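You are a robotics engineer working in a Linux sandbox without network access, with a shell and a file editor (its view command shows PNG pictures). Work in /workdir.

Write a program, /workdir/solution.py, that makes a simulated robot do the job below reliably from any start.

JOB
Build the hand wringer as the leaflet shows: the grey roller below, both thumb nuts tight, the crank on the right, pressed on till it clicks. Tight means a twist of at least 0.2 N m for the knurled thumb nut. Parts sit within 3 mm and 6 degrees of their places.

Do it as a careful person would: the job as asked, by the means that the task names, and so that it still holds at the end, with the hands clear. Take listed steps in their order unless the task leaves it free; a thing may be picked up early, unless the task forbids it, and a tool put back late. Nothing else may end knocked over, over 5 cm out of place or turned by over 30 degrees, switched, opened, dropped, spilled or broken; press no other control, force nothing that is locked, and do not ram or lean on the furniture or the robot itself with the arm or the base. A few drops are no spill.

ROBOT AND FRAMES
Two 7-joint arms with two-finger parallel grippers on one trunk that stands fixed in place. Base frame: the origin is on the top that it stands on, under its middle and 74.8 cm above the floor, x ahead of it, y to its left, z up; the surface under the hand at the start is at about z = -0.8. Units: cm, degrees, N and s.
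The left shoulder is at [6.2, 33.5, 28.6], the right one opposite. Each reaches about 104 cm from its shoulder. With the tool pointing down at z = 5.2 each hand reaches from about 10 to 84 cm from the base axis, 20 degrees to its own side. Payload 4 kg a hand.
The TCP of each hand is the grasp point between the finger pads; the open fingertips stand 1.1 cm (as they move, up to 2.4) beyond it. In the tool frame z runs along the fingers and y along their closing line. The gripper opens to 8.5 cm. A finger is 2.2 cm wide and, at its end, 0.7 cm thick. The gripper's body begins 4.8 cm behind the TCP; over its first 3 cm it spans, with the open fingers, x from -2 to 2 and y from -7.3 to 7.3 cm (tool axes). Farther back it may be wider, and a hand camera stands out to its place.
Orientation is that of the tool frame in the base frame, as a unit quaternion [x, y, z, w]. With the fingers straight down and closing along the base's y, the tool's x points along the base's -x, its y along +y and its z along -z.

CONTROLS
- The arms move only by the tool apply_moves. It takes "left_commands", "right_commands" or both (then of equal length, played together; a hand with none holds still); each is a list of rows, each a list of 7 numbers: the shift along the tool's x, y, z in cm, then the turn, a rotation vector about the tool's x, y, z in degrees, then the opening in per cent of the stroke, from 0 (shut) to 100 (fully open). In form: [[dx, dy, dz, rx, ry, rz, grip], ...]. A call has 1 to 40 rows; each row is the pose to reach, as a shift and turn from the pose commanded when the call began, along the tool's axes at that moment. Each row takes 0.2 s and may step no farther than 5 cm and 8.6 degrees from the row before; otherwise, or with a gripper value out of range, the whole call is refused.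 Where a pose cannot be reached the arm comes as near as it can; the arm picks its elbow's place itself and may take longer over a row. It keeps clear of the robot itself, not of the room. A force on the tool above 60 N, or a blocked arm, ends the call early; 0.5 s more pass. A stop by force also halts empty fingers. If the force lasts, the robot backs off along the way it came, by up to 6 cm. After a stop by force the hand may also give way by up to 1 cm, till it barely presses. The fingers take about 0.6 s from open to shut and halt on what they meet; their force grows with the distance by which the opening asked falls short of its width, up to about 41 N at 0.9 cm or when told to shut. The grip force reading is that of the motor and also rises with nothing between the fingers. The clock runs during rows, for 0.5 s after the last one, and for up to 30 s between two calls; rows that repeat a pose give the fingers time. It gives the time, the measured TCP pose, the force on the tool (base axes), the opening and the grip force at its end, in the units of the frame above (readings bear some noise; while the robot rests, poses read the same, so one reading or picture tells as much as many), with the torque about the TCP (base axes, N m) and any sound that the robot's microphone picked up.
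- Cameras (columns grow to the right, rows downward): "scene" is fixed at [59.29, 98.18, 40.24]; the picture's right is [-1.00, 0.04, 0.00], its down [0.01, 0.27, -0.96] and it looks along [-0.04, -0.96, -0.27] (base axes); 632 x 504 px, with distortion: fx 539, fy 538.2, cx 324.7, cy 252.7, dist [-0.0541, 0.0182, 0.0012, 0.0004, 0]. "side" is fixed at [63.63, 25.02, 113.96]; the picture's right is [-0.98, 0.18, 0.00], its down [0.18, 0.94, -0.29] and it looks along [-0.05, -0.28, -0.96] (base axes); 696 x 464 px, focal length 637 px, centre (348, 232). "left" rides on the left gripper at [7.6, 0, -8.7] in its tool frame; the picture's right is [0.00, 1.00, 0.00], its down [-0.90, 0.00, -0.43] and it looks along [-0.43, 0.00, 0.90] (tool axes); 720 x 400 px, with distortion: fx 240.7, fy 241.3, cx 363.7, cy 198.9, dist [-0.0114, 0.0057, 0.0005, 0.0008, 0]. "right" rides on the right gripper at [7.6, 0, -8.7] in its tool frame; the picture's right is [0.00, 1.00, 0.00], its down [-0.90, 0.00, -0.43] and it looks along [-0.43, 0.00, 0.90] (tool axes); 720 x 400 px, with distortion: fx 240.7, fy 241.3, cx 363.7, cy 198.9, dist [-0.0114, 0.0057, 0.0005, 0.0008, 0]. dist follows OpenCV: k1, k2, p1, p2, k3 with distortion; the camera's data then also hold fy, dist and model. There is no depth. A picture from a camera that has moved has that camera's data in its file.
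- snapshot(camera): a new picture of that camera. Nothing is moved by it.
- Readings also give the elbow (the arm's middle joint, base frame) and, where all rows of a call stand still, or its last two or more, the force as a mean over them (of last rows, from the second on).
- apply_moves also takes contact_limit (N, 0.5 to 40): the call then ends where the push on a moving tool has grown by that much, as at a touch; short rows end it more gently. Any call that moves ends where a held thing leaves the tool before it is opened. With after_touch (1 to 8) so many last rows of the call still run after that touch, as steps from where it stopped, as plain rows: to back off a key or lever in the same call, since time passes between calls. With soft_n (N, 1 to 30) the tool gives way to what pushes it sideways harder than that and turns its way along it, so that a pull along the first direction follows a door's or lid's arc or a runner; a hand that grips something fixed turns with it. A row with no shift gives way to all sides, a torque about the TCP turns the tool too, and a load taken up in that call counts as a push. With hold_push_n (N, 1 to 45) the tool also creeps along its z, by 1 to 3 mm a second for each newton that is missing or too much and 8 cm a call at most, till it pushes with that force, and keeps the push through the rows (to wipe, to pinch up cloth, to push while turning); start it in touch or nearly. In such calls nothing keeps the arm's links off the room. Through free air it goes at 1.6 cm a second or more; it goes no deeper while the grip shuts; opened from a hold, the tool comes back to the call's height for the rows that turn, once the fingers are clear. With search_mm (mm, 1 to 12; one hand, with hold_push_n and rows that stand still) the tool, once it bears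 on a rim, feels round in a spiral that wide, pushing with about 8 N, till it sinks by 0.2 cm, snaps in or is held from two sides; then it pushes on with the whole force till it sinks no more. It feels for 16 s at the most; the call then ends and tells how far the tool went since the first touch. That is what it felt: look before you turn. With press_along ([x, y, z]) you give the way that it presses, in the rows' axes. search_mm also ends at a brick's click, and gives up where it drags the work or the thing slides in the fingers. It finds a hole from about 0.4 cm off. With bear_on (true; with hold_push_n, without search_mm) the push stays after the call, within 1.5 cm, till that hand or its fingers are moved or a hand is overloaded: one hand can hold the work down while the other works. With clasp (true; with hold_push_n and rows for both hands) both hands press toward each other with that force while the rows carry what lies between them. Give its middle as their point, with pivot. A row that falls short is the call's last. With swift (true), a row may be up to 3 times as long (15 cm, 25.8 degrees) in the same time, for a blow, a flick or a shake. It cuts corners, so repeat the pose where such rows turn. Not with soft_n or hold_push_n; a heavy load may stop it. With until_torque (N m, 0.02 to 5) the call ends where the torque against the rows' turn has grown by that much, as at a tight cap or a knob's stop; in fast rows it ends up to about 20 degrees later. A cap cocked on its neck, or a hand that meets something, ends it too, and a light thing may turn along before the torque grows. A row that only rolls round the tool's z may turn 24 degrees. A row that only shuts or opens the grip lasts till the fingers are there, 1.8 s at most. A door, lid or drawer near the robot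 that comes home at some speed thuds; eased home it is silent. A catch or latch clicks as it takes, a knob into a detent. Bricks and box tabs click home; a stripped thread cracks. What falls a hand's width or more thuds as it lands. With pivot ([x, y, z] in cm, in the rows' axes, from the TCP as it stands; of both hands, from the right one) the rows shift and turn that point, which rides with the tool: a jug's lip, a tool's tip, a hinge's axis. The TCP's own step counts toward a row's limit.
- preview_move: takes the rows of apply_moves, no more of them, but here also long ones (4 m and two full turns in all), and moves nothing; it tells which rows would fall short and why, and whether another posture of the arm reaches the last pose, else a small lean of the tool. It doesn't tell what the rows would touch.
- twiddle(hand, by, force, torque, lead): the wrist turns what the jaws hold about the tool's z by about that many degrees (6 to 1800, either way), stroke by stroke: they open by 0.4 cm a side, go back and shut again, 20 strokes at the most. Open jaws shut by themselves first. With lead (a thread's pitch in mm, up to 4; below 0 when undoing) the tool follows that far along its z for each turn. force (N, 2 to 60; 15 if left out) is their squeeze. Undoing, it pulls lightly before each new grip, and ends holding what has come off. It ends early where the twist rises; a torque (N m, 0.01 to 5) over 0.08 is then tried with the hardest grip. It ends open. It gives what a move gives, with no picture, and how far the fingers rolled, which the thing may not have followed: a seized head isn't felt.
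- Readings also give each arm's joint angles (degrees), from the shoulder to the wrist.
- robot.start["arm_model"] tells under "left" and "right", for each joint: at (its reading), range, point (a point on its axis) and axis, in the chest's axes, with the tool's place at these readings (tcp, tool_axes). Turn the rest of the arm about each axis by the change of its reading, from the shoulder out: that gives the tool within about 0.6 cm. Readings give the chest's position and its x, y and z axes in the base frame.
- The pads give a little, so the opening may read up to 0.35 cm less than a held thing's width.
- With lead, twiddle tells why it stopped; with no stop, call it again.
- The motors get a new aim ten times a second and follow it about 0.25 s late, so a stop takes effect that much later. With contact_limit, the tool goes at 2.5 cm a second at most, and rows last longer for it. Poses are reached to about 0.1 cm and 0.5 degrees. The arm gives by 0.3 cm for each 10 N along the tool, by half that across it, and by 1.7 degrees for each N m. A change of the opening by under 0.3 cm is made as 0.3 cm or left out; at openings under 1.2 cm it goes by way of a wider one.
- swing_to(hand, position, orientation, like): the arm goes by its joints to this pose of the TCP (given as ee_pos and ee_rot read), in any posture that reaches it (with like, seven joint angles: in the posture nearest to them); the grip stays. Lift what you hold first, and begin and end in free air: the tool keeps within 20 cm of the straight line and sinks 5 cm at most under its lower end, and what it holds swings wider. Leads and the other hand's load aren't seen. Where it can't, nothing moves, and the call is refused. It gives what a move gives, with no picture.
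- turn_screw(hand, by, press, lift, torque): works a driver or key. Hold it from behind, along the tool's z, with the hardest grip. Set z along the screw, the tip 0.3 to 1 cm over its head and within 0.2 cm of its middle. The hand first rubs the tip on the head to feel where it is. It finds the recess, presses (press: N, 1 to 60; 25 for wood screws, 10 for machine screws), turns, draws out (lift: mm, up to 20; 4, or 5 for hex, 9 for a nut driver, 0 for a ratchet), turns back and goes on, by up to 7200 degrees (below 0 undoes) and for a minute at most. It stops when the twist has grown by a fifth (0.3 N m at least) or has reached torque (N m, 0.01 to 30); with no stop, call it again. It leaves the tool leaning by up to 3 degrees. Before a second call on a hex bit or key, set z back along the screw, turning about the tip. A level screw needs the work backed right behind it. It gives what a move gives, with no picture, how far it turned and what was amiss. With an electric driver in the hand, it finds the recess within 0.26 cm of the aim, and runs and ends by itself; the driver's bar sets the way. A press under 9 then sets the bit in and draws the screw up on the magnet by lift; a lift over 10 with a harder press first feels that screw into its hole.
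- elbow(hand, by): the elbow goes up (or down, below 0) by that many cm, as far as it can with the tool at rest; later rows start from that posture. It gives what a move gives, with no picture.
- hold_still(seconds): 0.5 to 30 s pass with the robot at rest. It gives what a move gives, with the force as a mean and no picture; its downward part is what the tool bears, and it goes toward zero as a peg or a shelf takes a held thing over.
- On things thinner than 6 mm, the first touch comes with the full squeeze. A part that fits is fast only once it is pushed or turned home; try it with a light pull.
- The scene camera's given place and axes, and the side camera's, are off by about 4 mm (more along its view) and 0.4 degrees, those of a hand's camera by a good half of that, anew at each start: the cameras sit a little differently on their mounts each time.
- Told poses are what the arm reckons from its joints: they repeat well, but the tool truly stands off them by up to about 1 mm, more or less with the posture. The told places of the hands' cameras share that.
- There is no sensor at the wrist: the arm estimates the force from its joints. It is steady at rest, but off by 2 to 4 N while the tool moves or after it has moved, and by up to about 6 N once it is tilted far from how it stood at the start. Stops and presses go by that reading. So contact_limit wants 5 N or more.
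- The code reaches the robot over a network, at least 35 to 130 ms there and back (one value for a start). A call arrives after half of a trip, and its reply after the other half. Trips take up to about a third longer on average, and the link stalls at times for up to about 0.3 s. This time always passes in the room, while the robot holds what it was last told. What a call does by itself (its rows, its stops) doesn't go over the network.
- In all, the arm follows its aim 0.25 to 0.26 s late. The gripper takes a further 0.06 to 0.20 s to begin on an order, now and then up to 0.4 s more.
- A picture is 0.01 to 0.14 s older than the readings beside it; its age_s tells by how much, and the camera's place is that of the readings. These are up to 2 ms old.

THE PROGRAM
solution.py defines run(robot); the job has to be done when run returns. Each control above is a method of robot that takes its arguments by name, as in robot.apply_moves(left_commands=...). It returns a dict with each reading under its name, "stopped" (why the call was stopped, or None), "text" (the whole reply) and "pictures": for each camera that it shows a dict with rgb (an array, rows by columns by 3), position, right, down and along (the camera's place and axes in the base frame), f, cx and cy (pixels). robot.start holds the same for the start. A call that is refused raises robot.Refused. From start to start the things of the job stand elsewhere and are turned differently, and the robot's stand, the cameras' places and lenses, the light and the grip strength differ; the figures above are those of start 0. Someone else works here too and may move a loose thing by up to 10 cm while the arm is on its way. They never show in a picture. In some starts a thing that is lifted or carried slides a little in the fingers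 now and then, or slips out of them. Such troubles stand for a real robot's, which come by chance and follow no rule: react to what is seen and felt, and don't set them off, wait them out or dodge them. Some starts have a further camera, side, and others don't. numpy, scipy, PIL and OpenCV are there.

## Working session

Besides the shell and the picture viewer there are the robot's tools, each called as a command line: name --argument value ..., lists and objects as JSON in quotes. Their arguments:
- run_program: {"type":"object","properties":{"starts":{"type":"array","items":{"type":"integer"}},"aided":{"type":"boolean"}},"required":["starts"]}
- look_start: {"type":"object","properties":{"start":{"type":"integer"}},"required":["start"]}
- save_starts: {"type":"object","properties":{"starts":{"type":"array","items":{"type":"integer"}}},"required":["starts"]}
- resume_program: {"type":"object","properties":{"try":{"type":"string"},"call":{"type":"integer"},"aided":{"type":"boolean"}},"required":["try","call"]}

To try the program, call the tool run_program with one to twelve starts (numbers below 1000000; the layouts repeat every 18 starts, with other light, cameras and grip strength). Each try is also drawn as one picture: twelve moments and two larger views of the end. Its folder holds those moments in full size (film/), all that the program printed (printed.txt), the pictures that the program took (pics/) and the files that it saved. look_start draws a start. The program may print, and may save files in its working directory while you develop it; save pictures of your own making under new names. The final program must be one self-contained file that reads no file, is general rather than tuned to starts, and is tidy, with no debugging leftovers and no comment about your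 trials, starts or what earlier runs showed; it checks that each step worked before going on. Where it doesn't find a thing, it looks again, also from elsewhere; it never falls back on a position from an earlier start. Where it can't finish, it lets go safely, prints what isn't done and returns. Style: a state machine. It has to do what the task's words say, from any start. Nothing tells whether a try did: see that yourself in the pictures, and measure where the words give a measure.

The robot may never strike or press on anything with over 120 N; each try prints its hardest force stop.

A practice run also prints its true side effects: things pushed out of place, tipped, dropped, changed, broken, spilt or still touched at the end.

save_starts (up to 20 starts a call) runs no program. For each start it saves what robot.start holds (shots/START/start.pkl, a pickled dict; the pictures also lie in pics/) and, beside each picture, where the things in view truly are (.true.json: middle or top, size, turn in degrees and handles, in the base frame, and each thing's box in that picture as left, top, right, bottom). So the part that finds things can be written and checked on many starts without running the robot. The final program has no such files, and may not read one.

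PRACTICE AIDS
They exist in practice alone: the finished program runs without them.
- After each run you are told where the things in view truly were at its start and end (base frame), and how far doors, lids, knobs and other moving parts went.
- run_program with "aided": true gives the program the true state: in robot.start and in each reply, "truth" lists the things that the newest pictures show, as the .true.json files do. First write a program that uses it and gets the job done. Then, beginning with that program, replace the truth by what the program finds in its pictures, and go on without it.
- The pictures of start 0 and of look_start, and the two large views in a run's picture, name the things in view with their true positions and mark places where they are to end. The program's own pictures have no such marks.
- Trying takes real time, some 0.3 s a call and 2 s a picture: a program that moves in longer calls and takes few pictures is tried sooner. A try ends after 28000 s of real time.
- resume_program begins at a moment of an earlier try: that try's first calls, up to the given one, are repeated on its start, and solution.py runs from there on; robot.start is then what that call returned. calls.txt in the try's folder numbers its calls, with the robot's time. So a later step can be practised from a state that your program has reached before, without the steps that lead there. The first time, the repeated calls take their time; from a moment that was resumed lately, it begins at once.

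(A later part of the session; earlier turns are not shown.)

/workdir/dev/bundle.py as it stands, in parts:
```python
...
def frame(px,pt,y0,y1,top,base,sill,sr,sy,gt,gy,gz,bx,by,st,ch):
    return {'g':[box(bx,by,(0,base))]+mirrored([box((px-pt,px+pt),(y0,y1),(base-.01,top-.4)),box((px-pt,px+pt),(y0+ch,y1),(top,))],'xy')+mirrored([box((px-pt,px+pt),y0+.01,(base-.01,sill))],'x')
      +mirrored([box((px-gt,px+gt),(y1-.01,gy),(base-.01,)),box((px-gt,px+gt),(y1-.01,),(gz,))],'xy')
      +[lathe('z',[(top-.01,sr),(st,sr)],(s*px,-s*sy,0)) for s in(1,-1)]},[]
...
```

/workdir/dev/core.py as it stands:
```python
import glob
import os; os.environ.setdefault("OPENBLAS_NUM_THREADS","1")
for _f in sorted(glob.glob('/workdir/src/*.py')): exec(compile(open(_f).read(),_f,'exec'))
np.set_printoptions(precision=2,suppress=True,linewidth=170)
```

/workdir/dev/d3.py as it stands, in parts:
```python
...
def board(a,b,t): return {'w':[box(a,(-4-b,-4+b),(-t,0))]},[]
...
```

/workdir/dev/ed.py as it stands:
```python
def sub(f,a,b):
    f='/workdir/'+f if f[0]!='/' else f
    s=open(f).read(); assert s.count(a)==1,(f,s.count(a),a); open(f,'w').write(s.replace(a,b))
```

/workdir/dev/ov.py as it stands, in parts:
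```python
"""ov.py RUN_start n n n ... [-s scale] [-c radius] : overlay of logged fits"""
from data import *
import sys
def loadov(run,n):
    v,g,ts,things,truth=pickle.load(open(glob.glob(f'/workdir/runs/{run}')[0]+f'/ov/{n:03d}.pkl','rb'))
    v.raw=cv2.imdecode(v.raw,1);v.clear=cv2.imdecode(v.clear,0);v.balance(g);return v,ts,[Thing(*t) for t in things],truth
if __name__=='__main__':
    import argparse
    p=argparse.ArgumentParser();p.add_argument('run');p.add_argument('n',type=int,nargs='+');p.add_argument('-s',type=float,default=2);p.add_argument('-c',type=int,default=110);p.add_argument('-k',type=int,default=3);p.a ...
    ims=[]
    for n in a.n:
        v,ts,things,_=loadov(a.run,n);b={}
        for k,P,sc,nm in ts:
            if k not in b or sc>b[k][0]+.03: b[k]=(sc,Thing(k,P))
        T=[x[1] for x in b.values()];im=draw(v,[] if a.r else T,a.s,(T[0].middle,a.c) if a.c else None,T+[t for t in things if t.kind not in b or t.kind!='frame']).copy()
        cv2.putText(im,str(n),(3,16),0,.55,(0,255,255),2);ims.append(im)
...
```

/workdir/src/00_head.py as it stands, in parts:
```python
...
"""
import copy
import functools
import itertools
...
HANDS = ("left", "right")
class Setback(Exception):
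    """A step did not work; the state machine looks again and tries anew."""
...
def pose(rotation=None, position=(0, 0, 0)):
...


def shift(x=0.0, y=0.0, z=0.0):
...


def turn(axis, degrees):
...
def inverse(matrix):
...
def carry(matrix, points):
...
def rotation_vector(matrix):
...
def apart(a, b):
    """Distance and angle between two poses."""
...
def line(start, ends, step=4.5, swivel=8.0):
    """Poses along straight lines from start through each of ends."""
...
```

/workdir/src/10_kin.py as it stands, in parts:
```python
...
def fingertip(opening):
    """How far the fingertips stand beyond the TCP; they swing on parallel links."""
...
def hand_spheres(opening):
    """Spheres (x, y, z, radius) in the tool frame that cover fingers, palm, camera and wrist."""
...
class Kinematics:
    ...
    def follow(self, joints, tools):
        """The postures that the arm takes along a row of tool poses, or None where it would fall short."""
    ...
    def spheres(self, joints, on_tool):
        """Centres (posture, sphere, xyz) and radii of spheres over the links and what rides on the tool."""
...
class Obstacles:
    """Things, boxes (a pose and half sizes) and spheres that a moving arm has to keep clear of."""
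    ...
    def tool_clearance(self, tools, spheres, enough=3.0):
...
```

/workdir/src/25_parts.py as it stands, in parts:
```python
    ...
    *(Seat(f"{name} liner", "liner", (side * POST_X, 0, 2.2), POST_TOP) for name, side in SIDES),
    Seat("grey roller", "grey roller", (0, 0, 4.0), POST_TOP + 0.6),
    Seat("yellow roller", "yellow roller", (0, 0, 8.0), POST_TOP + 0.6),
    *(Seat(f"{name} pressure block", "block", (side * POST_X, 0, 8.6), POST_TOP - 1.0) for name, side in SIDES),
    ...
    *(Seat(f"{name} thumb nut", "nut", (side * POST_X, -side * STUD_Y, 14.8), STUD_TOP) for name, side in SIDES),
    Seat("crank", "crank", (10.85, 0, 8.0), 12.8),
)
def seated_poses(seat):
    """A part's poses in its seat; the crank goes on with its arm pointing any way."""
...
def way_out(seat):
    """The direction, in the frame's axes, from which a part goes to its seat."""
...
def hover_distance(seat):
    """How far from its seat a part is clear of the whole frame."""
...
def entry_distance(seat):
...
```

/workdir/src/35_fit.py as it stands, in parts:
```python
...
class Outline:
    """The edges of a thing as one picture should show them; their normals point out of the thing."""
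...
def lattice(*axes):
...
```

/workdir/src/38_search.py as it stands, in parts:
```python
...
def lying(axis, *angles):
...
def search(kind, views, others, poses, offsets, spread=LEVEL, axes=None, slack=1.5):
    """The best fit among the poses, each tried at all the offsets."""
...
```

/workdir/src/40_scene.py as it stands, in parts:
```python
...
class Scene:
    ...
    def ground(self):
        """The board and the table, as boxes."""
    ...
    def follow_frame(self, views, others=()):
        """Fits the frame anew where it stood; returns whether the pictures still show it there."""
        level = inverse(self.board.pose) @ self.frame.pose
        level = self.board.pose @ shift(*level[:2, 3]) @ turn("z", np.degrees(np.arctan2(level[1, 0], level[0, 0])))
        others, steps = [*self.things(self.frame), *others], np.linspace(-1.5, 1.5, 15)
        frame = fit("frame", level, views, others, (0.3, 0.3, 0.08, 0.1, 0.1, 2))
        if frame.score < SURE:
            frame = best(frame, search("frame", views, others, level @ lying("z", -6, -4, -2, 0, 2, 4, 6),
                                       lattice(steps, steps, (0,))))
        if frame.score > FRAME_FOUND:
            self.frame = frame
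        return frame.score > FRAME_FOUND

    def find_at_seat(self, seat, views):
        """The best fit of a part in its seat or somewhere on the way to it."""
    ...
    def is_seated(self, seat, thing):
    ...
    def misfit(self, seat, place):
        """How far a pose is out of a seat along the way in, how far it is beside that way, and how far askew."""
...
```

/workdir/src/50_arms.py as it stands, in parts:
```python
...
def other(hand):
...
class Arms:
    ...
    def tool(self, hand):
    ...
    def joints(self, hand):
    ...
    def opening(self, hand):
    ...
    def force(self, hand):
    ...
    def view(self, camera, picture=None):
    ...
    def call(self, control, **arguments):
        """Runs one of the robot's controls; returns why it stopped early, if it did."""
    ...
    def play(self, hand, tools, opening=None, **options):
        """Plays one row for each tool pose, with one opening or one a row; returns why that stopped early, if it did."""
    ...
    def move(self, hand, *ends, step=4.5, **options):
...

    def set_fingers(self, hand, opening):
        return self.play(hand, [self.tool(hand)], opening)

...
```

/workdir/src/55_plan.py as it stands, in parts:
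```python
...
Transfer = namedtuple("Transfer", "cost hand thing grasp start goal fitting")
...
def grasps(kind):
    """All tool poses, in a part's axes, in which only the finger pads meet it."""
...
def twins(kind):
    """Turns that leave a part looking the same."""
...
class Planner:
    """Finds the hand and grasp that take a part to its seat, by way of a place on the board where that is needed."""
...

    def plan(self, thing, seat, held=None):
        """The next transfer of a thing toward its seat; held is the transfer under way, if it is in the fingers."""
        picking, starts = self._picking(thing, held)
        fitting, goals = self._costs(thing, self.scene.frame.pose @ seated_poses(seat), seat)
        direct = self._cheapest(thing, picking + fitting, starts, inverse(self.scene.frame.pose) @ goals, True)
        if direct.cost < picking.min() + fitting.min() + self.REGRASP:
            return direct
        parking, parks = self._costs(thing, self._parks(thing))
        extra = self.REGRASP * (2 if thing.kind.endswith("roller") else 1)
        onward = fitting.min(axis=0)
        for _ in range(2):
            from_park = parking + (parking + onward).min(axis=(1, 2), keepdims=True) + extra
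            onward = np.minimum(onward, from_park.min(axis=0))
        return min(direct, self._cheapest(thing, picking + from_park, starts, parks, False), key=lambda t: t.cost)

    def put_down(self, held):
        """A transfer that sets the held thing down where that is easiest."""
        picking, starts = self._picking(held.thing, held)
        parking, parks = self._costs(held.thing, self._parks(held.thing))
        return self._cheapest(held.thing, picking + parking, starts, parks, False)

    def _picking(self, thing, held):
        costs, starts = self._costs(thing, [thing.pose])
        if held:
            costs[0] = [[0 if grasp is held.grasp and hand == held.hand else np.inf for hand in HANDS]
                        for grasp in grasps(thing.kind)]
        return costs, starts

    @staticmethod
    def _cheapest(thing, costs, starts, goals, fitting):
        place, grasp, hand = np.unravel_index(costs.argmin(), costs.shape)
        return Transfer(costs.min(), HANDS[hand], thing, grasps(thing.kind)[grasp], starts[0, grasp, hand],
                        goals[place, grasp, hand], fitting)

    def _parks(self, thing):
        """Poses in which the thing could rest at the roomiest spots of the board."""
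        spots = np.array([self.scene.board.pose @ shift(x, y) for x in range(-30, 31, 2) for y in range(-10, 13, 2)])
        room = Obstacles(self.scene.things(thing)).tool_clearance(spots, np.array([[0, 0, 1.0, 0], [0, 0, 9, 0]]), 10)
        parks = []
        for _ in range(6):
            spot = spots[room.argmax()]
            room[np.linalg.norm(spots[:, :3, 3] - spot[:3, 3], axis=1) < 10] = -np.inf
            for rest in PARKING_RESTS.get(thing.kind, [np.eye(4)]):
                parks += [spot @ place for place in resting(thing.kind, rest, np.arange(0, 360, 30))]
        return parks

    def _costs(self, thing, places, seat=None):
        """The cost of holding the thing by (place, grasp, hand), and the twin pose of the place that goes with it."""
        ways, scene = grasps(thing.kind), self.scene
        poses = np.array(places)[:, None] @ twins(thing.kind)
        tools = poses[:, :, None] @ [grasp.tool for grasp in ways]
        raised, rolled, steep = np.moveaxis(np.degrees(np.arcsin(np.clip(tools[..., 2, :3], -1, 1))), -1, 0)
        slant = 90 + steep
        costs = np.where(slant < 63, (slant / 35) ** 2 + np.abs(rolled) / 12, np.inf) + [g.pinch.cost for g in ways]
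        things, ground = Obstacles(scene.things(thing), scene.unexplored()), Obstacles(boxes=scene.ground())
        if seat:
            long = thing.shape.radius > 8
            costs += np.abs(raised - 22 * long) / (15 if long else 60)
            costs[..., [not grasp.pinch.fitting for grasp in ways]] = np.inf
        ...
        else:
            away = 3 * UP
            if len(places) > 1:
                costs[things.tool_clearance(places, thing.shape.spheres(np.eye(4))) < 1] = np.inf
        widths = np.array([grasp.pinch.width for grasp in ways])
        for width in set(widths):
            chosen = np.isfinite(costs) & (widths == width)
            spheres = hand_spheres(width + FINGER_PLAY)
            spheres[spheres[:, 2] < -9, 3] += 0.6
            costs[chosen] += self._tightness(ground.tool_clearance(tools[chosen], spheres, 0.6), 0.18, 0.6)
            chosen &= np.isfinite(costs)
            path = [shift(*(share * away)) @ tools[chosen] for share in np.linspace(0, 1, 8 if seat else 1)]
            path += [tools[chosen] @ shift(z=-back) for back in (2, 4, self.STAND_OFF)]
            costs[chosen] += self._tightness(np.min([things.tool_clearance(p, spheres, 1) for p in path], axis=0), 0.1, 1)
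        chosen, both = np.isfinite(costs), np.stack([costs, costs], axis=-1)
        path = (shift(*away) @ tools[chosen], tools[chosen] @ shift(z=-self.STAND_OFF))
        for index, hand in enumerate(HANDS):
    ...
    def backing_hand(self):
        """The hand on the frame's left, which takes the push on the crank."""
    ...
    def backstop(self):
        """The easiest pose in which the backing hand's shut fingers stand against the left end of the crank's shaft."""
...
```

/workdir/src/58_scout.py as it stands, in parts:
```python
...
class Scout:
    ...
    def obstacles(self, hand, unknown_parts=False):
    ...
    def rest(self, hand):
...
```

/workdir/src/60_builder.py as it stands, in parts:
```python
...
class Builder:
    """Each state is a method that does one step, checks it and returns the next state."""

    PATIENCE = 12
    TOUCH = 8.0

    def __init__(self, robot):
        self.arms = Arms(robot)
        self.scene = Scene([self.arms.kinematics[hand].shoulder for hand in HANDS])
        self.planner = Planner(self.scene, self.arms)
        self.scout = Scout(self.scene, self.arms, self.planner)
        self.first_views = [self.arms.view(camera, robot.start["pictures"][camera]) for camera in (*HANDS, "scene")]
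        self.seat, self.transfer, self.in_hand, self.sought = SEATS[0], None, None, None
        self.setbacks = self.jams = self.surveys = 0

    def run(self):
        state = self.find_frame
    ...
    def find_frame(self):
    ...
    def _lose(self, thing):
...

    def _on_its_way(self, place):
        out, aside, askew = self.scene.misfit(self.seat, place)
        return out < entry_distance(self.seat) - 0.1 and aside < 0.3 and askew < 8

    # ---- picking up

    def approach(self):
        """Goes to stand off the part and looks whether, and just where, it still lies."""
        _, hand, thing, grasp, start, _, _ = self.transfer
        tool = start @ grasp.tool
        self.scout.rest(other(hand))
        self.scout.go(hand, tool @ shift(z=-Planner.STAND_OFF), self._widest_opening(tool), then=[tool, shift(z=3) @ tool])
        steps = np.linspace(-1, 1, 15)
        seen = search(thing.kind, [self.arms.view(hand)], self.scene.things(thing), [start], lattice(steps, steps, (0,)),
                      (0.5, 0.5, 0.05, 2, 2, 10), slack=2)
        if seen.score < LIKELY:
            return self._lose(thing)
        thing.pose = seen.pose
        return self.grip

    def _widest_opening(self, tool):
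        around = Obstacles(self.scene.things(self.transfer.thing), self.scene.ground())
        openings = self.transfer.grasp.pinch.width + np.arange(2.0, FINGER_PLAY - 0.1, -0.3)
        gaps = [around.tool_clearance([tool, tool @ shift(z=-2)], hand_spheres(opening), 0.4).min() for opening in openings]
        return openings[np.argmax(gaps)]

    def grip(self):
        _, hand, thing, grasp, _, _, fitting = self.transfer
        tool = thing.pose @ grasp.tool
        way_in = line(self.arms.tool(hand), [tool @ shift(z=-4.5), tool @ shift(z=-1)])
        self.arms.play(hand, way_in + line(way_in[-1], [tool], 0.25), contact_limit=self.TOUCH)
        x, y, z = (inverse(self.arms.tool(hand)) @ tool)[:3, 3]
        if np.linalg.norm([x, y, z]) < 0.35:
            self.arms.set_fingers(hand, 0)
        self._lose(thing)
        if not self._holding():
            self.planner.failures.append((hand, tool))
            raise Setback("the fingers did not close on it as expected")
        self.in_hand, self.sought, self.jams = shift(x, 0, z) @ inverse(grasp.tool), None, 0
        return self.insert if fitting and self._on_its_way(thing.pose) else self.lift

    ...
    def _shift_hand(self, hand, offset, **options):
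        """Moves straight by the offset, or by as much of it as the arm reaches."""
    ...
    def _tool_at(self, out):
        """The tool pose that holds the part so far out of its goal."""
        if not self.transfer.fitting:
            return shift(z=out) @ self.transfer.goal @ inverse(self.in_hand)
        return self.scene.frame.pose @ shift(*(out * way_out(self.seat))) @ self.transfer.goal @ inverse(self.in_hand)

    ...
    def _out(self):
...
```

resume_program --try "026_start8" --call 219 --aided true

```text
start 8: the program ran to its end; ended at 644 s after 19 calls; force stops 1, the hardest at 60 N; side effects: none; picture: runs/027_start8/film.png
truly, at the start (base frame, cm): bearing liner middle [51.9, -22.2, 4.8], turned -168.0 degrees; pressure block middle [67.0, -20.3, 2.3], turned 80.0 degrees; wringer spring middle [55.8, 32.0, 1.8], turned -98.0 degrees; bearing liner middle [54.9, -10.8, 4.8], turned 118.0 degrees; pressure block middle [57.0, 38.8, 3.2], turned 19.0 degrees; wringer spring middle [49.0, 40.5, 1.8], turned -115.0 degrees; grey roller middle [60.3, -15.8, 2.7], turned -12.0 degrees; yellow roller middle [70.2, 29.2, 2.7], turned -12.0 degrees; top bar middle [36.8, -20.5, 1.9], turned -155.0 degrees; knurled thumb nut middle [67.8, -1.6, 1.6], turned -39.0 degrees; knurled thumb nut middle [71.7, 12.9, 1.6], turned -136.0 degrees; wringer crank middle [61.3, 33.9, 1.8], turned -123.0 degrees; hand wringer leaflet middle [25.6, 18.0, 13.1], turned 68.0 degrees; wringer frame middle [52.2, 10.1, 8.6], turned 78.0 degrees; wringer board middle [56.1, 9.2, 1.3], turned 78.0 degrees; canning lid middle [18.8, -53.8, 20.9], turned 158.0 degrees
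truly, at the end (base frame, cm): bearing liner middle [50.7, 1.0, 7.0], turned -102.0 degrees; pressure block middle [54.4, 19.7, 11.8], turned 78.0 degrees; wringer spring middle [54.3, 19.7, 13.6], turned -126.0 degrees; bearing liner middle [54.5, 19.7, 7.0], turned 78.0 degrees; pressure block middle [50.7, 1.0, 11.8], turned -102.0 degrees; wringer spring middle [50.7, 1.0, 13.6], turned 126.0 degrees; grey roller middle [52.5, 10.4, 4.7], turned -11.0 degrees; yellow roller middle [52.8, 11.4, 8.7], turned -12.0 degrees; top bar middle [52.5, 10.3, 16.0], turned -102.0 degrees; knurled thumb nut middle [48.7, 1.4, 16.4], turned -64.0 degrees; knurled thumb nut middle [56.4, 19.2, 16.4], turned 8.0 degrees; wringer crank middle [53.8, 27.4, 1.8], turned 167.0 degrees; wringer frame middle [52.5, 10.3, 8.6], turned 78.0 degrees; wringer board middle [56.2, 9.2, 1.3], turned 78.0 degrees; hand wringer leaflet middle [25.6, 18.0, 13.1], turned 68.0 degrees
```

```bash
cd /workdir && cat runs/027_start8/log.txt | cut -c1-230; ls runs/027_start8/pics | xargs; cat dev/mont.py
```

```text
      #219 apply_moves left {} F[2.2, 6.3, -2.1] M[0.19, 0.4, -0.21] o2.41 p[55.29, 23.41, 10.48] 
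  out 0.24 [ 6.62 -7.28  7.48] [49.5  -3.12  8.75] [-1.6 -7.1 -0.2] None
      #220 apply_moves left {} F[3.2, 12.8, -1.6] M[0.24, 0.38, -0.28] o2.41 p[55.29, 23.43, 10.54] 
  out 0.27 [ 13.19 -14.25   7.52] [49.52 -3.08  8.73] [ -5.  -13.5   1.4] None
      #221 apply_moves left {} F[4.2, 16.0, -1.3] M[0.43, 0.37, -0.28] o2.41 p[55.29, 23.39, 10.54] heard: snap
  out 0.25 [ 16.53 -21.47   7.63] [49.55 -2.97  8.71] [ -7.7 -20.3   3. ] snap
      #222 apply_moves left {} F[5.2, 20.7, -1.7] M[0.47, 0.39, -0.25] o2.41 p[55.3, 23.45, 10.55] 
  out 0.31 [ 21.33 -27.35   7.68] [49.57 -2.93  8.69] [-11.  -25.6   4.6] None
      #223 apply_moves left {} F[5.5, 26.0, -0.8] M[0.62, 0.39, -0.26] o2.41 p[55.32, 23.48, 10.53] 
  out 0.36 [ 26.57 -34.09   7.76] [49.62 -2.86  8.71] [-14.2 -31.8   6.4] None
      #224 apply_moves left {} F[7.4, 29.6, -2.8] M[0.69, 0.39, -0.35] o2.41 p[55.29, 23.41, 10.54] 
  out 0.3 [ 30.5  -41.5    7.84] [49.65 -2.78  8.69] [-17.8 -38.6   8.2] None
      #225 apply_moves left {} F[7.6, 32.9, -2.2] M[0.69, 0.38, -0.32] o2.41 p[55.3, 23.39, 10.55] 
  out 0.3 [ 33.76 -48.15   7.86] [49.66 -2.76  8.69] [-19.2 -45.1   9.8] None
      #226 apply_moves left {} F[9.7, 34.1, -1.9] M[0.71, 0.31, -0.24] o2.41 p[55.28, 23.43, 10.57] 
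  out 0.36 [ 35.38 -54.55   7.93] [49.81 -2.72  8.7 ] [-20.8 -51.3  11.1] None
      #227 apply_moves left {} F[1.5, 0.6, -1.3] M[0.05, 0.39, -0.09] o2.41 p[55.24, 23.47, 10.49] stops so far: 1, the hardest at 60 N | stopped in row 3 (right hand): the force on the tool passed its limit at 60 N (the readings 
  out 0.39 [ 0.91 -1.92  7.95] [49.93 -2.73  8.71] [ 2.9 -2.6  1.3] None
   truth [('ellow roller', [52.8, 11.4, 8.7], -11.0, 90), ('ringer crank', [52.8, 24.6, 8.7], 169.0, 90), ('ringer frame', [52.5, 10.3, 8.6], 78.0, 0)]
      #230 apply_moves left {} F[2.3, -1.3, -1.4] M[0.2, 0.47, 0.07] o2.41 p[56.03, 26.98, 10.6] heard: pop | stops so far: 1, the hardest at 60 N
  out 3.99 [-0.78  2.04  4.41] [49.1  -6.17  8.72] [ 1.8  1.7 -1. ] pop
      #231 apply_moves left {} F[2.4, -1.0, -1.2] M[0.17, 0.51, 0.06] o3.37 p[56.03, 26.97, 10.61] stops so far: 1, the hardest at 60 N
   truth [('ellow roller', [52.8, 11.4, 8.7], -12.0, 90), ('ringer crank', [53.8, 27.4, 1.8], 167.0, 88), ('ringer frame', [52.5, 10.3, 8.6], 78.0, 0)]
      #233 apply_moves left {} F[2.8, -0.9, -0.8] M[0.21, 0.61, -0.21] o3.37 p[56.15, 28.04, 16.45] stops so far: 1, the hardest at 60 N
      #234 apply_moves right {} F[2.8, -0.8, -1.8] M[0.07, 0.37, 0.0] o0.0 p[48.27, -10.08, 8.73] stops so far: 1, the hardest at 60 N
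      #235 hold_still right {'seconds': 3} F[2.8, -1.1, -1.7] M[0.07, 0.39, -0.02] o0.0 p[48.27, -10.08, 8.72] stops so far: 1, the hardest at 60 N
   truth [('ellow roller', [52.8, 11.4, 8.7], -12.0, 90), ('ringer crank', [53.8, 27.4, 1.8], 167.0, 88), ('ringer frame', [52.5, 10.3, 8.6], 78.0, 0)]
278_scene.json 278_scene.png 279_left.json 279_left.png 282_left.json 282_left.png 286_left.json 286_left.png 287_scene.json 287_scene.png
import sys,pickle,numpy as np,cv2
def montage(ims,cols,out,scale=1,labels=None):
    ims=[cv2.resize(i,None,fx=scale,fy=scale,interpolation=cv2.INTER_CUBIC if scale>1 else cv2.INTER_AREA) for i in ims]
    h=max(i.shape[0] for i in ims);w=max(i.shape[1] for i in ims);rows=(len(ims)+cols-1)//cols
    M=np.zeros((rows*h,cols*w,3),np.uint8)
    for k,i in enumerate(ims):
        i=i.copy();cv2.putText(i,str(labels[k] if labels else k),(3,16),0,0.55,(255,0,255),2 if not labels else 1)
        M[k//cols*h:k//cols*h+i.shape[0],k%cols*w:k%cols*w+i.shape[1]]=i
    cv2.imwrite(out,M[...,::-1])
if __name__=='__main__':
    import glob
    L=pickle.load(open(glob.glob(f'/workdir/runs/{int(sys.argv[1]):03d}_*')[0]+'/log.pkl','rb'))
    idx=list(eval(sys.argv[2]));cols=int(sys.argv[3]);sc=float(sys.argv[4])
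    c=eval(sys.argv[5]) if len(sys.argv)>5 else (0,0,2000,2000)
    montage([L[i]['rgb'][c[1]:c[3],c[0]:c[2]] for i in idx],cols,'/workdir/v/a.png',sc,[str(i) for i in idx])
```

```bash
cd /workdir/dev && cat > e1.py <<'E'
from core import *
def T(P,*names):
    print('   truth',[(t['name'][-12:],t['centre'],t['yaw'],t['tilt']) for t in P.truth if any(n in t['name'] for n in names)])
def go(B,P):
    h=hand=B.transfer.hand;A=B.arms;o=other(h);x=B.scene.frame.pose[:3,0];A.reading=P._r.start
    for i in range(3):
        if A.force(h)@x<5: break
        rows={f'{k}_commands':[[*(A.tool(k)[:3,:3].T@x*(A.force(k)@x+s*2)/20*f),0,0,0,0] for f in (.33,.67,1,1)] for k,s in ((h,-1),(o,1))}
        A.call('apply_moves',**rows);print('  out',round(B._out(),2),np.round([A.force(h)@x,A.force(o)@x,A.tool(o)[:3,3]@x],2))
    A.set_fingers(h,3.4);A.view(h);T(P,'crank','yellow')
    B._shift_hand(h,-6*A.tool(h)[:3,2])
    for i in range(4):
        A.view(h);T(P,'crank','yellow');A.call('hold_still',seconds=1.3)
    A.view('scene')
E
```

```text
(no output)
```

resume_program --try "026_start8" --call 219 --aided true

```text
start 8: the program ran to its end; ended at 633 s after 12 calls; force stops 0; side effects: none; picture: runs/028_start8/film.png
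truly, at the start (base frame, cm): bearing liner middle [51.9, -22.2, 4.8], turned -168.0 degrees; pressure block middle [67.0, -20.3, 2.3], turned 80.0 degrees; wringer spring middle [55.8, 32.0, 1.8], turned -98.0 degrees; bearing liner middle [54.9, -10.8, 4.8], turned 118.0 degrees; pressure block middle [57.0, 38.8, 3.2], turned 19.0 degrees; wringer spring middle [49.0, 40.5, 1.8], turned -115.0 degrees; grey roller middle [60.3, -15.8, 2.7], turned -12.0 degrees; yellow roller middle [70.2, 29.2, 2.7], turned -12.0 degrees; top bar middle [36.8, -20.5, 1.9], turned -155.0 degrees; knurled thumb nut middle [67.8, -1.6, 1.6], turned -39.0 degrees; knurled thumb nut middle [71.7, 12.9, 1.6], turned -136.0 degrees; wringer crank middle [61.3, 33.9, 1.8], turned -123.0 degrees; hand wringer leaflet middle [25.6, 18.0, 13.1], turned 68.0 degrees; wringer frame middle [52.2, 10.1, 8.6], turned 78.0 degrees; wringer board middle [56.1, 9.2, 1.3], turned 78.0 degrees; canning lid middle [18.8, -53.8, 20.9], turned 158.0 degrees
truly, at the end (base frame, cm): bearing liner middle [50.3, 0.7, 7.0], turned -102.0 degrees; pressure block middle [54.3, 19.3, 11.8], turned 78.0 degrees; wringer spring middle [54.2, 19.4, 13.6], turned -128.0 degrees; bearing liner middle [54.4, 19.3, 7.0], turned 78.0 degrees; pressure block middle [50.2, 0.8, 11.8], turned -102.0 degrees; wringer spring middle [50.1, 0.8, 13.6], turned 125.0 degrees; grey roller middle [52.3, 10.0, 4.7], turned -12.0 degrees; yellow roller middle [52.6, 10.9, 8.7], turned -12.0 degrees; top bar middle [52.3, 10.1, 16.0], turned -103.0 degrees; knurled thumb nut middle [48.4, 1.2, 16.4], turned -65.0 degrees; knurled thumb nut middle [56.2, 18.9, 16.4], turned 7.0 degrees; wringer crank middle [54.6, 24.1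, 5.8], turned -161.0 degrees; wringer frame middle [52.3, 10.1, 8.6], turned 78.0 degrees; wringer board middle [56.2, 9.2, 1.3], turned 78.0 degrees; hand wringer leaflet middle [25.6, 18.0, 13.1], turned 68.0 degrees
```

resume_program --try "026_start8" --call 229 --aided true

```text
start 8: the program ran to its end; ended at 650 s after 14 calls; force stops 0; side effects: pb top roller is still touched; picture: runs/029_start8/film.png
truly, at the start (base frame, cm): bearing liner middle [51.9, -22.2, 4.8], turned -168.0 degrees; pressure block middle [67.0, -20.3, 2.3], turned 80.0 degrees; wringer spring middle [55.8, 32.0, 1.8], turned -98.0 degrees; bearing liner middle [54.9, -10.8, 4.8], turned 118.0 degrees; pressure block middle [57.0, 38.8, 3.2], turned 19.0 degrees; wringer spring middle [49.0, 40.5, 1.8], turned -115.0 degrees; grey roller middle [60.3, -15.8, 2.7], turned -12.0 degrees; yellow roller middle [70.2, 29.2, 2.7], turned -12.0 degrees; top bar middle [36.8, -20.5, 1.9], turned -155.0 degrees; knurled thumb nut middle [67.8, -1.6, 1.6], turned -39.0 degrees; knurled thumb nut middle [71.7, 12.9, 1.6], turned -136.0 degrees; wringer crank middle [61.3, 33.9, 1.8], turned -123.0 degrees; hand wringer leaflet middle [25.6, 18.0, 13.1], turned 68.0 degrees; wringer frame middle [52.2, 10.1, 8.6], turned 78.0 degrees; wringer board middle [56.1, 9.2, 1.3], turned 78.0 degrees; canning lid middle [18.8, -53.8, 20.9], turned 158.0 degrees
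truly, at the end (base frame, cm): bearing liner middle [50.4, 0.8, 7.0], turned -102.0 degrees; pressure block middle [54.4, 19.4, 11.8], turned 78.0 degrees; wringer spring middle [54.3, 19.4, 13.6], turned -128.0 degrees; bearing liner middle [54.4, 19.4, 7.0], turned 78.0 degrees; pressure block middle [50.3, 0.9, 11.8], turned -102.0 degrees; wringer spring middle [50.2, 0.9, 13.6], turned 125.0 degrees; grey roller middle [52.4, 10.1, 4.7], turned -12.0 degrees; yellow roller middle [52.7, 11.1, 8.7], turned -12.0 degrees; top bar middle [52.3, 10.1, 16.0], turned -102.0 degrees; knurled thumb nut middle [48.4, 1.2, 16.4], turned -65.0 degrees; knurled thumb nut middle [56.3, 19.0, 16.4], turned 7.0 degrees; wringer crank middle [52.9, 24.4, 8.4], turned 168.0 degrees; wringer frame middle [52.3, 10.1, 8.6], turned 78.0 degrees; wringer board middle [56.2, 9.2, 1.3], turned 78.0 degrees; hand wringer leaflet middle [25.6, 18.0, 13.1], turned 68.0 degrees
```

```bash
cd /workdir && cat runs/028_start8/log.txt runs/029_start8/log.txt | grep -v hold_still | cut -c1-200
```

```text
   truth [('ellow roller', [52.6, 10.9, 8.7], -12.0, 90), ('ringer crank', [54.6, 24.1, 5.8], -162.0, 99)]
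   truth [('ellow roller', [52.6, 10.9, 8.7], -12.0, 90), ('ringer crank', [54.6, 24.1, 5.8], -161.0, 99)]
   truth [('ellow roller', [52.6, 10.9, 8.7], -12.0, 90), ('ringer crank', [54.6, 24.1, 5.8], -161.0, 99)]
   truth [('ellow roller', [52.6, 10.9, 8.7], -12.0, 90), ('ringer crank', [54.6, 24.1, 5.8], -161.0, 99)]
   truth [('ellow roller', [52.6, 10.9, 8.7], -12.0, 90), ('ringer crank', [54.6, 24.1, 5.8], -161.0, 99)]
      #219 apply_moves left {} F[2.7, 7.2, -2.6] M[0.21, 0.38, 0.05] o2.41 p[55.33, 23.38, 10.47] 
  out 0.23 [ 7.61 -3.18  7.6 ]
      #220 apply_moves left {} F[2.8, 4.2, -2.9] M[0.19, 0.38, 0.12] o2.41 p[55.3, 23.37, 10.46] 
  out 0.21 [ 4.7  -2.32  7.58]
   truth [('ellow roller', [52.6, 11.1, 8.7], -12.0, 90), ('ringer crank', [52.8, 24.3, 8.7], 168.0, 90)]
   truth [('ellow roller', [52.6, 11.1, 8.7], -12.0, 90), ('ringer crank', [52.8, 24.3, 8.7], 168.0, 90)]
   truth [('ellow roller', [52.7, 11.1, 8.7], -12.0, 90), ('ringer crank', [52.9, 24.4, 8.4], 168.0, 90)]
   truth [('ellow roller', [52.7, 11.1, 8.7], -12.0, 90), ('ringer crank', [52.9, 24.4, 8.4], 168.0, 90)]
   truth [('ellow roller', [52.7, 11.1, 8.7], -12.0, 90), ('ringer crank', [52.9, 24.4, 8.4], 168.0, 90)]
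```

```bash
cd /workdir/dev
python3 - <<'E'
from ed import sub
sub('src/25_parts.py','(10.85, 0, 8.0), 12.8','(11.15, 0, 7.97), 12.8')
sub('src/25_parts.py','(0, 0, 8.0), POST','(0, 0, 7.97), POST')
sub('src/25_parts.py','(0, 0, 4.0), POST','(0, 0, 3.97), POST')
# arms
sub('src/50_arms.py','''    def set_fingers(self''','''    def nudge_both(self, offsets):
        """Shifts the two hands at once, each by its small offset, with the fingers shut."""
        rows = {f"{hand}_commands": [[*(share * offset @ self.tool(hand)[:3, :3]), 0, 0, 0, 0] for share in (0.3, 0.7, 1, 1)]
                for hand, offset in offsets.items()}
        return self.call("apply_moves", **rows)

    def set_fingers(self''')
# planner with the actual grasp
s=open('/workdir/src/55_plan.py').read()
a=s.index('    def plan(self');b=s.index('    def _parks')
s=s[:a]+'''    def plan(self, thing, seat, held=None):
        """The next transfer of a thing toward its seat; held is the transfer under way, if it is in the fingers."""
        ways = grasps(thing.kind) + ([held.grasp] if held else [])
        picking, starts = self._picking(thing, ways, held)
        fitting, goals = self._costs(thing, ways, self.scene.frame.pose @ seated_poses(seat), seat)
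        direct = self._cheapest(thing, ways, picking + fitting, starts, inverse(self.scene.frame.pose) @ goals, True)
        if direct.cost < picking.min() + fitting.min() + self.REGRASP:
            return direct
        parking, parks = self._costs(thing, ways, self._parks(thing))
        extra = self.REGRASP * (2 if thing.kind.endswith("roller") else 1)
        onward = fitting.min(axis=0)
        for _ in range(2):
            from_park = parking + (parking + onward).min(axis=(1, 2), keepdims=True) + extra
            onward = np.minimum(onward, from_park.min(axis=0))
        return min(direct, self._cheapest(thing, ways, picking + from_park, starts, parks, False), key=lambda t: t.cost)

    def put_down(self, held):
        """A transfer that sets the held thing down where that is easiest."""
        picking, starts = self._picking(held.thing, [held.grasp], held)
        parking, parks = self._costs(held.thing, [held.grasp], self._parks(held.thing))
        return self._cheapest(held.thing, [held.grasp], picking + parking, starts, parks, False)

    def _picking(self, thing, ways, held):
        costs, starts = self._costs(thing, ways, [thing.pose])
        if held:
            costs[:] = np.inf
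            costs[0, -1, HANDS.index(held.hand)] = 0
        return costs, starts

    @staticmethod
    def _cheapest(thing, ways, costs, starts, goals, fitting):
        place, way, hand = np.unravel_index(costs.argmin(), costs.shape)
        return Transfer(costs.min(), HANDS[hand], thing, ways[way], starts[0, way, hand], goals[place, way, hand], fitting)

'''+s[b:]
open('/workdir/src/55_plan.py','w').write(s)
sub('src/55_plan.py','def _costs(self, thing, places, seat=None)','def _costs(self, thing, ways, places, seat=None)')
sub('src/55_plan.py','''        ways, scene = grasps(thing.kind), self.scene
        poses = np.array(places)[:, None] @ twins(thing.kind)
''','''        scene, poses = self.scene, np.array(places)[:, None] @ twins(thing.kind)
''')
sub('src/55_plan.py','spheres[spheres[:, 2] < -9, 3] += 0.6','spheres[spheres[:, 2] < -9, 3] += 1.5 if seat and seat.kind == "crank" else 0.6')
sub('src/40_scene.py','''        frame = fit("frame", level, views''','''        if max(Outline(self.frame, view, others).share for view in views) < 0.08:
            return True
        frame = fit("frame", level, views''')
from ov import *
for n in (211,218,186,183):
    v,ts,things,_=loadov('025_start8',n);fr=[t for t in things if t.kind=='frame'][0];o=Outline(fr,v,things);print(n,o.share,o.lengths.sum())
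E
```

```text
211 0.27519818799546997 726.211767764298
218 0.045283018867924525 167.64684358577608
186 0.44935972060535506 818.5681468762123
183 0.45063879210220675 750.9370922340883
```

```bash
cd /workdir/dev && python3 - <<'E'
from ed import sub
sub('src/40_scene.py','for view in views) < 0.08','for view in views) < 0.15')
s=open('/workdir/src/60_builder.py').read()
a=s.index('    def _on_its_way')
s=s[:a]+'''    def _on_its_way(self, place):
        out, aside, askew = self.scene.misfit(self.seat, place)
        return -0.5 < out < entry_distance(self.seat) - 0.1 and aside < 0.4 and askew < 14

    # ---- picking up

    def approach(self):
        """Goes to stand off the part and looks whether, and just where, it still lies."""
        _, hand, thing, grasp, start, _, _ = self.transfer
        tool = start @ grasp.tool
        self.scout.rest(other(hand))
        self.scout.go(hand, tool @ shift(z=-Planner.STAND_OFF), self._widest_opening(tool), then=[tool, shift(z=3) @ tool])
        steps = np.linspace(-1, 1, 15)
        seen = search(thing.kind, [self.arms.view(hand)], self.scene.things(thing), [start], lattice(steps, steps, (0,)),
                      (0.5, 0.5, 0.05, 2, 2, 10), slack=2)
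        if seen.score < LIKELY:
            return self._lose(thing)
        thing.pose = seen.pose
        return self.grip

    def _widest_opening(self, tool):
        around = Obstacles(self.scene.things(self.transfer.thing), self.scene.ground())
        openings = self.transfer.grasp.pinch.width + np.arange(2.0, FINGER_PLAY - 0.1, -0.3)
        gaps = [around.tool_clearance([tool, tool @ shift(z=-2)], hand_spheres(opening), 0.4).min() for opening in openings]
        return openings[np.argmax(gaps)]

    def grip(self):
        _, hand, thing, grasp, _, _, fitting = self.transfer
        tool = thing.pose @ grasp.tool
        way_in = line(self.arms.tool(hand), [tool @ shift(z=-4.5), tool @ shift(z=-1)])
        self.arms.play(hand, way_in + line(way_in[-1], [tool], 0.25), contact_limit=self.TOUCH)
        x, y, z = (inverse(self.arms.tool(hand)) @ tool)[:3, 3]
        if np.linalg.norm([x, y, z]) < 0.35:
            self.arms.set_fingers(hand, 0)
        self._lose(thing)
        if not self._holding():
            self.planner.failures.append((hand, tool))
            raise Setback("the fingers did not close on it as expected")
        self.in_hand, self.sought, self.jams = shift(x, 0, z) @ inverse(grasp.tool), None, 0
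        if not (fitting and self._on_its_way(thing.pose)):
            return self.lift
        goals = [place @ twin for place in seated_poses(self.seat) for twin in twins(thing.kind)]
        nearest = min(goals, key=lambda goal: apart(self.scene.frame.pose @ goal, thing.pose)[1])
        self.transfer = self.transfer._replace(goal=nearest)
        return self.back_up if thing.kind == "crank" else self.insert

    def _holding(self):
        hand, pinch = self.transfer.hand, self.transfer.grasp.pinch
        return self.arms.asked[hand] == 0 and abs(self.arms.opening(hand) - pinch.width) < (0.35 if pinch.fitting else 0.6)

    def _held(self):
        """The held part where it is now."""
        if not self._holding():
            raise Setback("it slipped out of the fingers")
        self.transfer.thing.pose = self.arms.tool(self.transfer.hand) @ self.in_hand
        return self.transfer.thing

    def lift(self):
        self._draw_clear()
        return self.carry_over

    def _draw_clear(self):
        """Takes the held part straight out of the frame, or off the board."""
        hand, part = self.transfer.hand, self._held()
        x, y, z = carry(inverse(self.scene.frame.pose) @ part.pose, part.shape.corners).T
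        out, aside, _ = self.scene.misfit(self.seat, part.pose)
        if aside < 1:
            self._shift_hand(hand, max(hover_distance(self.seat) - out, 0) * self._way_out())
        else:
            in_frame = ((np.abs(x) < 11.5) & (np.abs(y) < 3)).any()
            self._shift_hand(hand, max((STUD_TOP + 1.5 if in_frame else 6) - z.min(), 0) * UP)

    def _way_out(self):
        return self.scene.frame.pose[:3, :3] @ way_out(self.seat)

    def _shift_hand(self, hand, offset, **options):
        """Moves straight by the offset, or by as much of it as the arm reaches."""
        tool = self.arms.tool(hand)
        for share in (1, 0.75, 0.5, 0.25):
            tools = line(tool, [shift(*(min(share, 0.2) * offset)) @ tool, shift(*(share * offset)) @ tool], 2.0)
            if self.arms.kinematics[hand].follow(self.arms.joints(hand), tools) is not None:
                break
        return self.arms.play(hand, tools, **options)

    # ---- carrying

    def _tool_at(self, out):
        """The tool pose that holds the part so far out of its goal."""
        if not self.transfer.fitting:
            return shift(z=out) @ self.transfer.goal @ inverse(self.in_hand)
        return shift(*(out * self._way_out())) @ self.scene.frame.pose @ self.transfer.goal @ inverse(self.in_hand)

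    def _measure(self):
        """Fits the held part and the frame in one picture, so that the camera's own errors cancel."""
        hand, part, pinch = self.transfer.hand, self._held(), self.transfer.grasp.pinch
        views, others = [self.arms.view(hand)], self.scene.things()
        axes = self.arms.tool(hand) @ shift(z=fingertip(pinch.width) - pinch.overlap)
        spread, steps = (0.08, 0.03, 0.06, 0.5, 1.5, 0.5), np.linspace(-1.2, 1.2, 25)
        seen = fit(part.kind, part.pose, views, others, spread, axes)
        slid = search(part.kind, views, others, axes @ lying("y", *range(-24, 25, 4)) @ inverse(axes) @ part.pose,
                      lattice(steps, (0,), steps) @ axes[:3, :3].T, (0.3, 0.03, 0.3, 0.5, 5, 0.5), axes)
        if slid.score > seen.score + 0.03 + 0.05 * np.linalg.norm(slid.middle - seen.middle):
            seen = slid
        self.in_hand = inverse(self.arms.tool(hand)) @ seen.pose
        if self.transfer.fitting and not self.scene.follow_frame(views, [seen]):
            self.scene.find_frame(views + [self.arms.view(camera) for camera in (other(hand), "scene")])
            raise Setback("the frame is not where it stood")

    def _has_slid(self):
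        distance, angle = apart(inverse(self.in_hand), self.transfer.grasp.tool)
        return distance > 0.35 or angle > 6

    def carry_over(self):
        hand, fitting = self.transfer.hand, self.transfer.fitting
        self.scout.go(hand, self._tool_at(hover_distance(self.seat) if fitting else 3),
                      load=self._held().shape.spheres(self.in_hand), then=[self._tool_at(0)])
        self._measure()
        if self._has_slid():
            return self.replan
        if not fitting:
            return self.set_down
        return self.back_up if self.seat.kind == "crank" else self.align

    def replan(self):
        """Plans anew for the part as it now sits in the fingers."""
        self.transfer = self.transfer._replace(grasp=self.transfer.grasp._replace(tool=inverse(self.in_hand)))
        transfer = self.planner.plan(self._held(), self.seat, self.transfer)
        if np.isinf(transfer.cost):
            transfer = self.planner.put_down(self.transfer)
        if np.isfinite(transfer.cost):
            self.transfer, self.jams = transfer, 0
        return self.carry_over

    def set_down(self):
        hand = self.transfer.hand
        way_down = line(self.arms.tool(hand), [self._tool_at(2), self._tool_at(0.5)])
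        self.arms.play(hand, way_down + line(way_down[-1], [self._tool_at(-0.08)], 0.12), contact_limit=5)
        part = self._held()
        self._let_go(hand)
        steps = np.linspace(-0.6, 0.6, 9)
        seen = search(part.kind, [self.arms.view(hand)], self.scene.things(), [self.transfer.goal], lattice(steps, steps, (0,)))
        if seen.score < FOUND:
            return self._lose(part)
        seen.score = SURE
        self.scene.loose.append(seen)
        return self.choose

    def _let_go(self, hand):
        self.in_hand = None
        self.arms.set_fingers(hand, self.arms.opening(hand) + FINGER_PLAY)
        self._shift_hand(hand, -Planner.STAND_OFF * self.arms.tool(hand)[:3, 2])

    # ---- putting in place

    def align(self):
        hand, entry = self.transfer.hand, entry_distance(self.seat)
        if self.seat.kind == "nut":
            self.arms.call("elbow", hand=hand, by=20)
        if self.arms.move(hand, self._tool_at(hover_distance(self.seat) - 1), self._tool_at(entry + 0.5),
                          contact_limit=self.TOUCH):
            raise Setback("it touched something over its seat")
        self._measure()
        return self.insert

    def insert(self):
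        """Slides the part in, slowly where it enters and where it lands, until it is felt to bear on its seat."""
        hand, kind, entry = self.transfer.hand, self.seat.kind, entry_distance(self.seat)
        landing, leeway = {"nut": (THREAD_RUN, 0.17), "crank": (0, 0.45)}.get(kind, (0, 0.2))
        outs = np.r_[np.arange(entry + 0.5, entry - 0.6, -0.2), np.arange(entry - 0.7, 0.6, -0.5)]
        outs = np.r_[outs[outs > landing + 0.5], np.arange(landing + 0.4, -0.55, -0.1)]
        way_in = line(self.arms.tool(hand), [self._tool_at(out) for out in outs[outs < max(self._out(), 0) + 0.2]])
        self.arms.play(hand, way_in, contact_limit=self.TOUCH + 4 * self.jams)
        if self._out() < landing + leeway:
            return {"nut": self.run_down, "crank": self.press}.get(kind, self.release)
        self.jams += 1
        if self.jams > 3:
            self.planner.failures.append((hand, self._tool_at(0)))
            raise Setback(f"it jams {self._out():.1f} cm short of its seat")
        self._shift_hand(hand, (entry + 0.5 - self._out()) * self._way_out())
        self._measure()
        return self.insert

    def _out(self):
        return self.scene.misfit(self.seat, self._held().pose)[0]

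    def release(self):
        hand, part = self.transfer.hand, self._held()
        self._let_go(hand)
        if not self.scene.is_seated(self.seat, self.scene.find_at_seat(self.seat, [self.arms.view(hand)])):
            return self._lose(part)
        return self._done(self.transfer.goal)

    def _done(self, place):
        self.scene.fitted[self.seat] = place
        self.setbacks, self.sought = 0, None
        return self.choose

    # ---- the thumb nuts

    def run_down(self):
        """Spins the nut down its stud in strokes, pressing lightly so that the thread takes."""
        hand, width, out = self.transfer.hand, self.arms.opening(self.transfer.hand), self._out()
        self._lose(self._held())
        self._wind_back(width + 1.2)
        rolls, lead = np.r_[np.linspace(0, STROKE, 9), STROKE], THREAD_PITCH * STROKE / 360
        forth = [shift(z=min(roll / 200, 0.15 + lead * roll / STROKE)) @ turn("z", roll) for roll in rolls]
        back = [shift(z=lead) @ turn("z", STROKE - roll) for roll in rolls]
        openings = [width - 0.2] * (len(forth) + 1) + [width + 1.2] * len(back)
        for _ in range(round(min(out, THREAD_RUN) / lead) - 1):
            stopped = self.arms.play(hand, self.arms.tool(hand) @ [*forth, back[0], *back], openings)
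            if stopped:
                raise Setback(f"turning it stopped: {stopped}")
        return self.tighten

    def tighten(self):
        """Turns the nut on until the wrist feels more than the twist asked for, and sees that it is down."""
        hand = self.transfer.hand
        if not any(self._twist(STROKE, 1.25 * TIGHT) for _ in range(8)):
            raise Setback("it does not get tight")
        self._twist(30, 1.9 * TIGHT)
        self._shift_hand(hand, 4 * UP)
        if not self.scene.is_seated(self.seat, self.scene.find_at_seat(self.seat, [self.arms.view(hand)])):
            raise Setback("it binds before it is down")
        return self._done(self.transfer.goal)

    def _wind_back(self, opening=None):
        """Rolls the open hand back, if the wrist has no room for a stroke."""
        hand, tool = self.transfer.hand, self.arms.tool(self.transfer.hand)
        back = self.arms.kinematics[hand].signs[6] * self.arms.joints(hand)[6] + STROKE / 3
        if back > 60:
            self.arms.play(hand, line(tool, tool @ lying("z", 0, -back / 2, -back), swivel=15), opening)

    def _twist(self, degrees, torque):
        """One stroke; returns whether the twist reached the torque."""
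        hand = self.transfer.hand
        self._wind_back()
        stopped = self.arms.call("twiddle", hand=hand, by=degrees, torque=torque, force=20, lead=10 * THREAD_PITCH)
        self.arms.asked[hand] = self.arms.opening(hand)
        if stopped and "torque asked" not in stopped:
            raise Setback(f"turning it stopped: {stopped}")
        return bool(stopped)

    # ---- the crank

    def back_up(self):
        """Sets the other hand against the far end of the shaft, since the frame stands loose."""
        hand, tool, away = self.planner.backing_hand(), self.planner.backstop(), -self._way_out()
        self.scout.go(hand, shift(*(4 * away)) @ tool, 0, then=[tool])
        self.backed = True
        self.arms.move(hand, shift(*away) @ tool, tool, step=0.5, contact_limit=self.TOUCH)
        return self.insert if self._on_its_way(self._held().pose) else self.align

    def _back_away(self):
        if self.backed:
            self.backed = False
            self._shift_hand(self.planner.backing_hand(), -4 * self._way_out())

    def press(self):
        """Presses ever harder between the two hands until the crank is heard to click, then eases off."""
        clicked = any(self._squeeze(push) for push in (8, 14, 19, 24, 29, 34, 39, 44, 48, 50))
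        for _ in range(4):
            if self.arms.force(self.transfer.hand) @ self._way_out() > 6:
                self._squeeze(3)
        self._back_away()
        if not clicked:
            raise Setback("it did not click")
        return self.turn_down

    def _squeeze(self, push):
        """Moves both hands along the shaft toward that push; returns whether a click was heard."""
        inward = {self.transfer.hand: -self._way_out(), self.planner.backing_hand(): self._way_out()}
        self.arms.nudge_both({hand: way * min((push + self.arms.force(hand) @ way) / self.STIFFNESS, 0.5)
                              for hand, way in inward.items()})
        return any(sound in str(self.arms.reading.get("heard")) for sound in ("snap", "click"))

    def turn_down(self):
        """Turns the crank by its hub, grip after grip, until it hangs down as in the leaflet."""
        hand, crank, step = self.transfer.hand, self._held().pose, 5
        angle = -np.degrees(rotation_vector(inverse(self.scene.frame.pose) @ crank)[0])
        steps, wide = round(abs(angle) / step), self.arms.opening(hand) + FINGER_PLAY
        around, sways = self.scout.obstacles(hand), []
        for way in (-1, 1):
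            tools = crank @ lying("x", *(way * np.sign(angle) * step * np.arange(7))) @ self.in_hand_inverse
            while len(tools) > 1 and (around.tool_clearance(tools[-1], hand_spheres(wide))[0] < 0.3
                                      or self.arms.kinematics[hand].follow(self.arms.joints(hand), tools) is None):
                tools = tools[:-1]
            sways.append(list(tools))
        arc, at = sways[0][:0:-1] + sways[1], len(sways[0]) - 1
        while steps and len(arc) > 3:
            if at == len(arc) - 1:
                at = max(len(sways[0]) - 1 - steps, 0)
                self.arms.play(hand, arc[at:][::-1], wide)
            stroke = arc[at:at + steps + 1]
            self.arms.play(hand, stroke, 0)
            at, steps = at + len(stroke) - 1, steps - len(stroke) + 1
        self.transfer = self.transfer._replace(goal=seated_poses(self.seat)[0])
        return self.release

    # ---- trouble and the end

    def recover(self):
        """Gets the hands clear after a setback; goes on with the part if it is still held, else looks for it."""
        self._back_away()
        if self.in_hand is not None and self._holding():
            self._draw_clear()
            return self.replan
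        if self.in_hand is not None:
            self.transfer.thing.pose = self.arms.tool(self.transfer.hand) @ self.in_hand
            self._lose(self.transfer.thing)
        if self.transfer and self.sought is self.transfer.thing:
            self._free_hand()
        return self.inspect if self.sought else self.choose if self.surveys else self.first_survey

    def _free_hand(self):
        """Lowers whatever is between the fingers until it bears on something, and lets go."""
        hand = self.transfer.hand
        if self.arms.asked[hand] == 0 and self.arms.opening(hand) > 0.2:
            self._shift_hand(hand, -self.arms.tool(hand)[2, 3] * UP, contact_limit=5)
        self._let_go(hand)

    def give_up(self):
        """Puts down what is still held."""
        with contextlib.suppress(Setback):
            self._back_away()
            if self.in_hand is not None:
                self._draw_clear()
                self.transfer = self.planner.put_down(self.transfer)
                self.scout.go(self.transfer.hand, self._tool_at(3), load=self._held().shape.spheres(self.in_hand))
        with contextlib.suppress(Setback):
            if self.transfer:
                self._free_hand()
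        return self.finish

    def finish(self):
        """Takes the hands clear and tells what is not done."""
        for hand in HANDS if self.scene.board else ():
            with contextlib.suppress(Setback):
                self.scout.rest(hand)
        left = [seat.name for seat in SEATS if seat not in self.scene.fitted]
        print("Not done: " + ", ".join(left) if left else "The wringer is built.")


def run(robot):
    Builder(robot).run()
'''.replace('self.in_hand_inverse','inverse(self.in_hand)')
open('/workdir/src/60_builder.py','w').write(s)
sub('src/60_builder.py','''    TOUCH = 8.0
''','''    TOUCH = 8.0
    STIFFNESS = 20.0
''')
sub('src/60_builder.py','''        self.setbacks = self.jams = self.surveys = 0
''','''        self.setbacks = self.jams = self.surveys = 0
        self.backed = False
''')
sub('src/00_head.py','import copy\n','import contextlib\nimport copy\n')
E
echo '{"save":["choose","recover","insert","back_up","tighten"],"resume":"/workdir/runs/025_start8/st204_choose.pkl"}' > cfg.json
```

```text
(no output)
```

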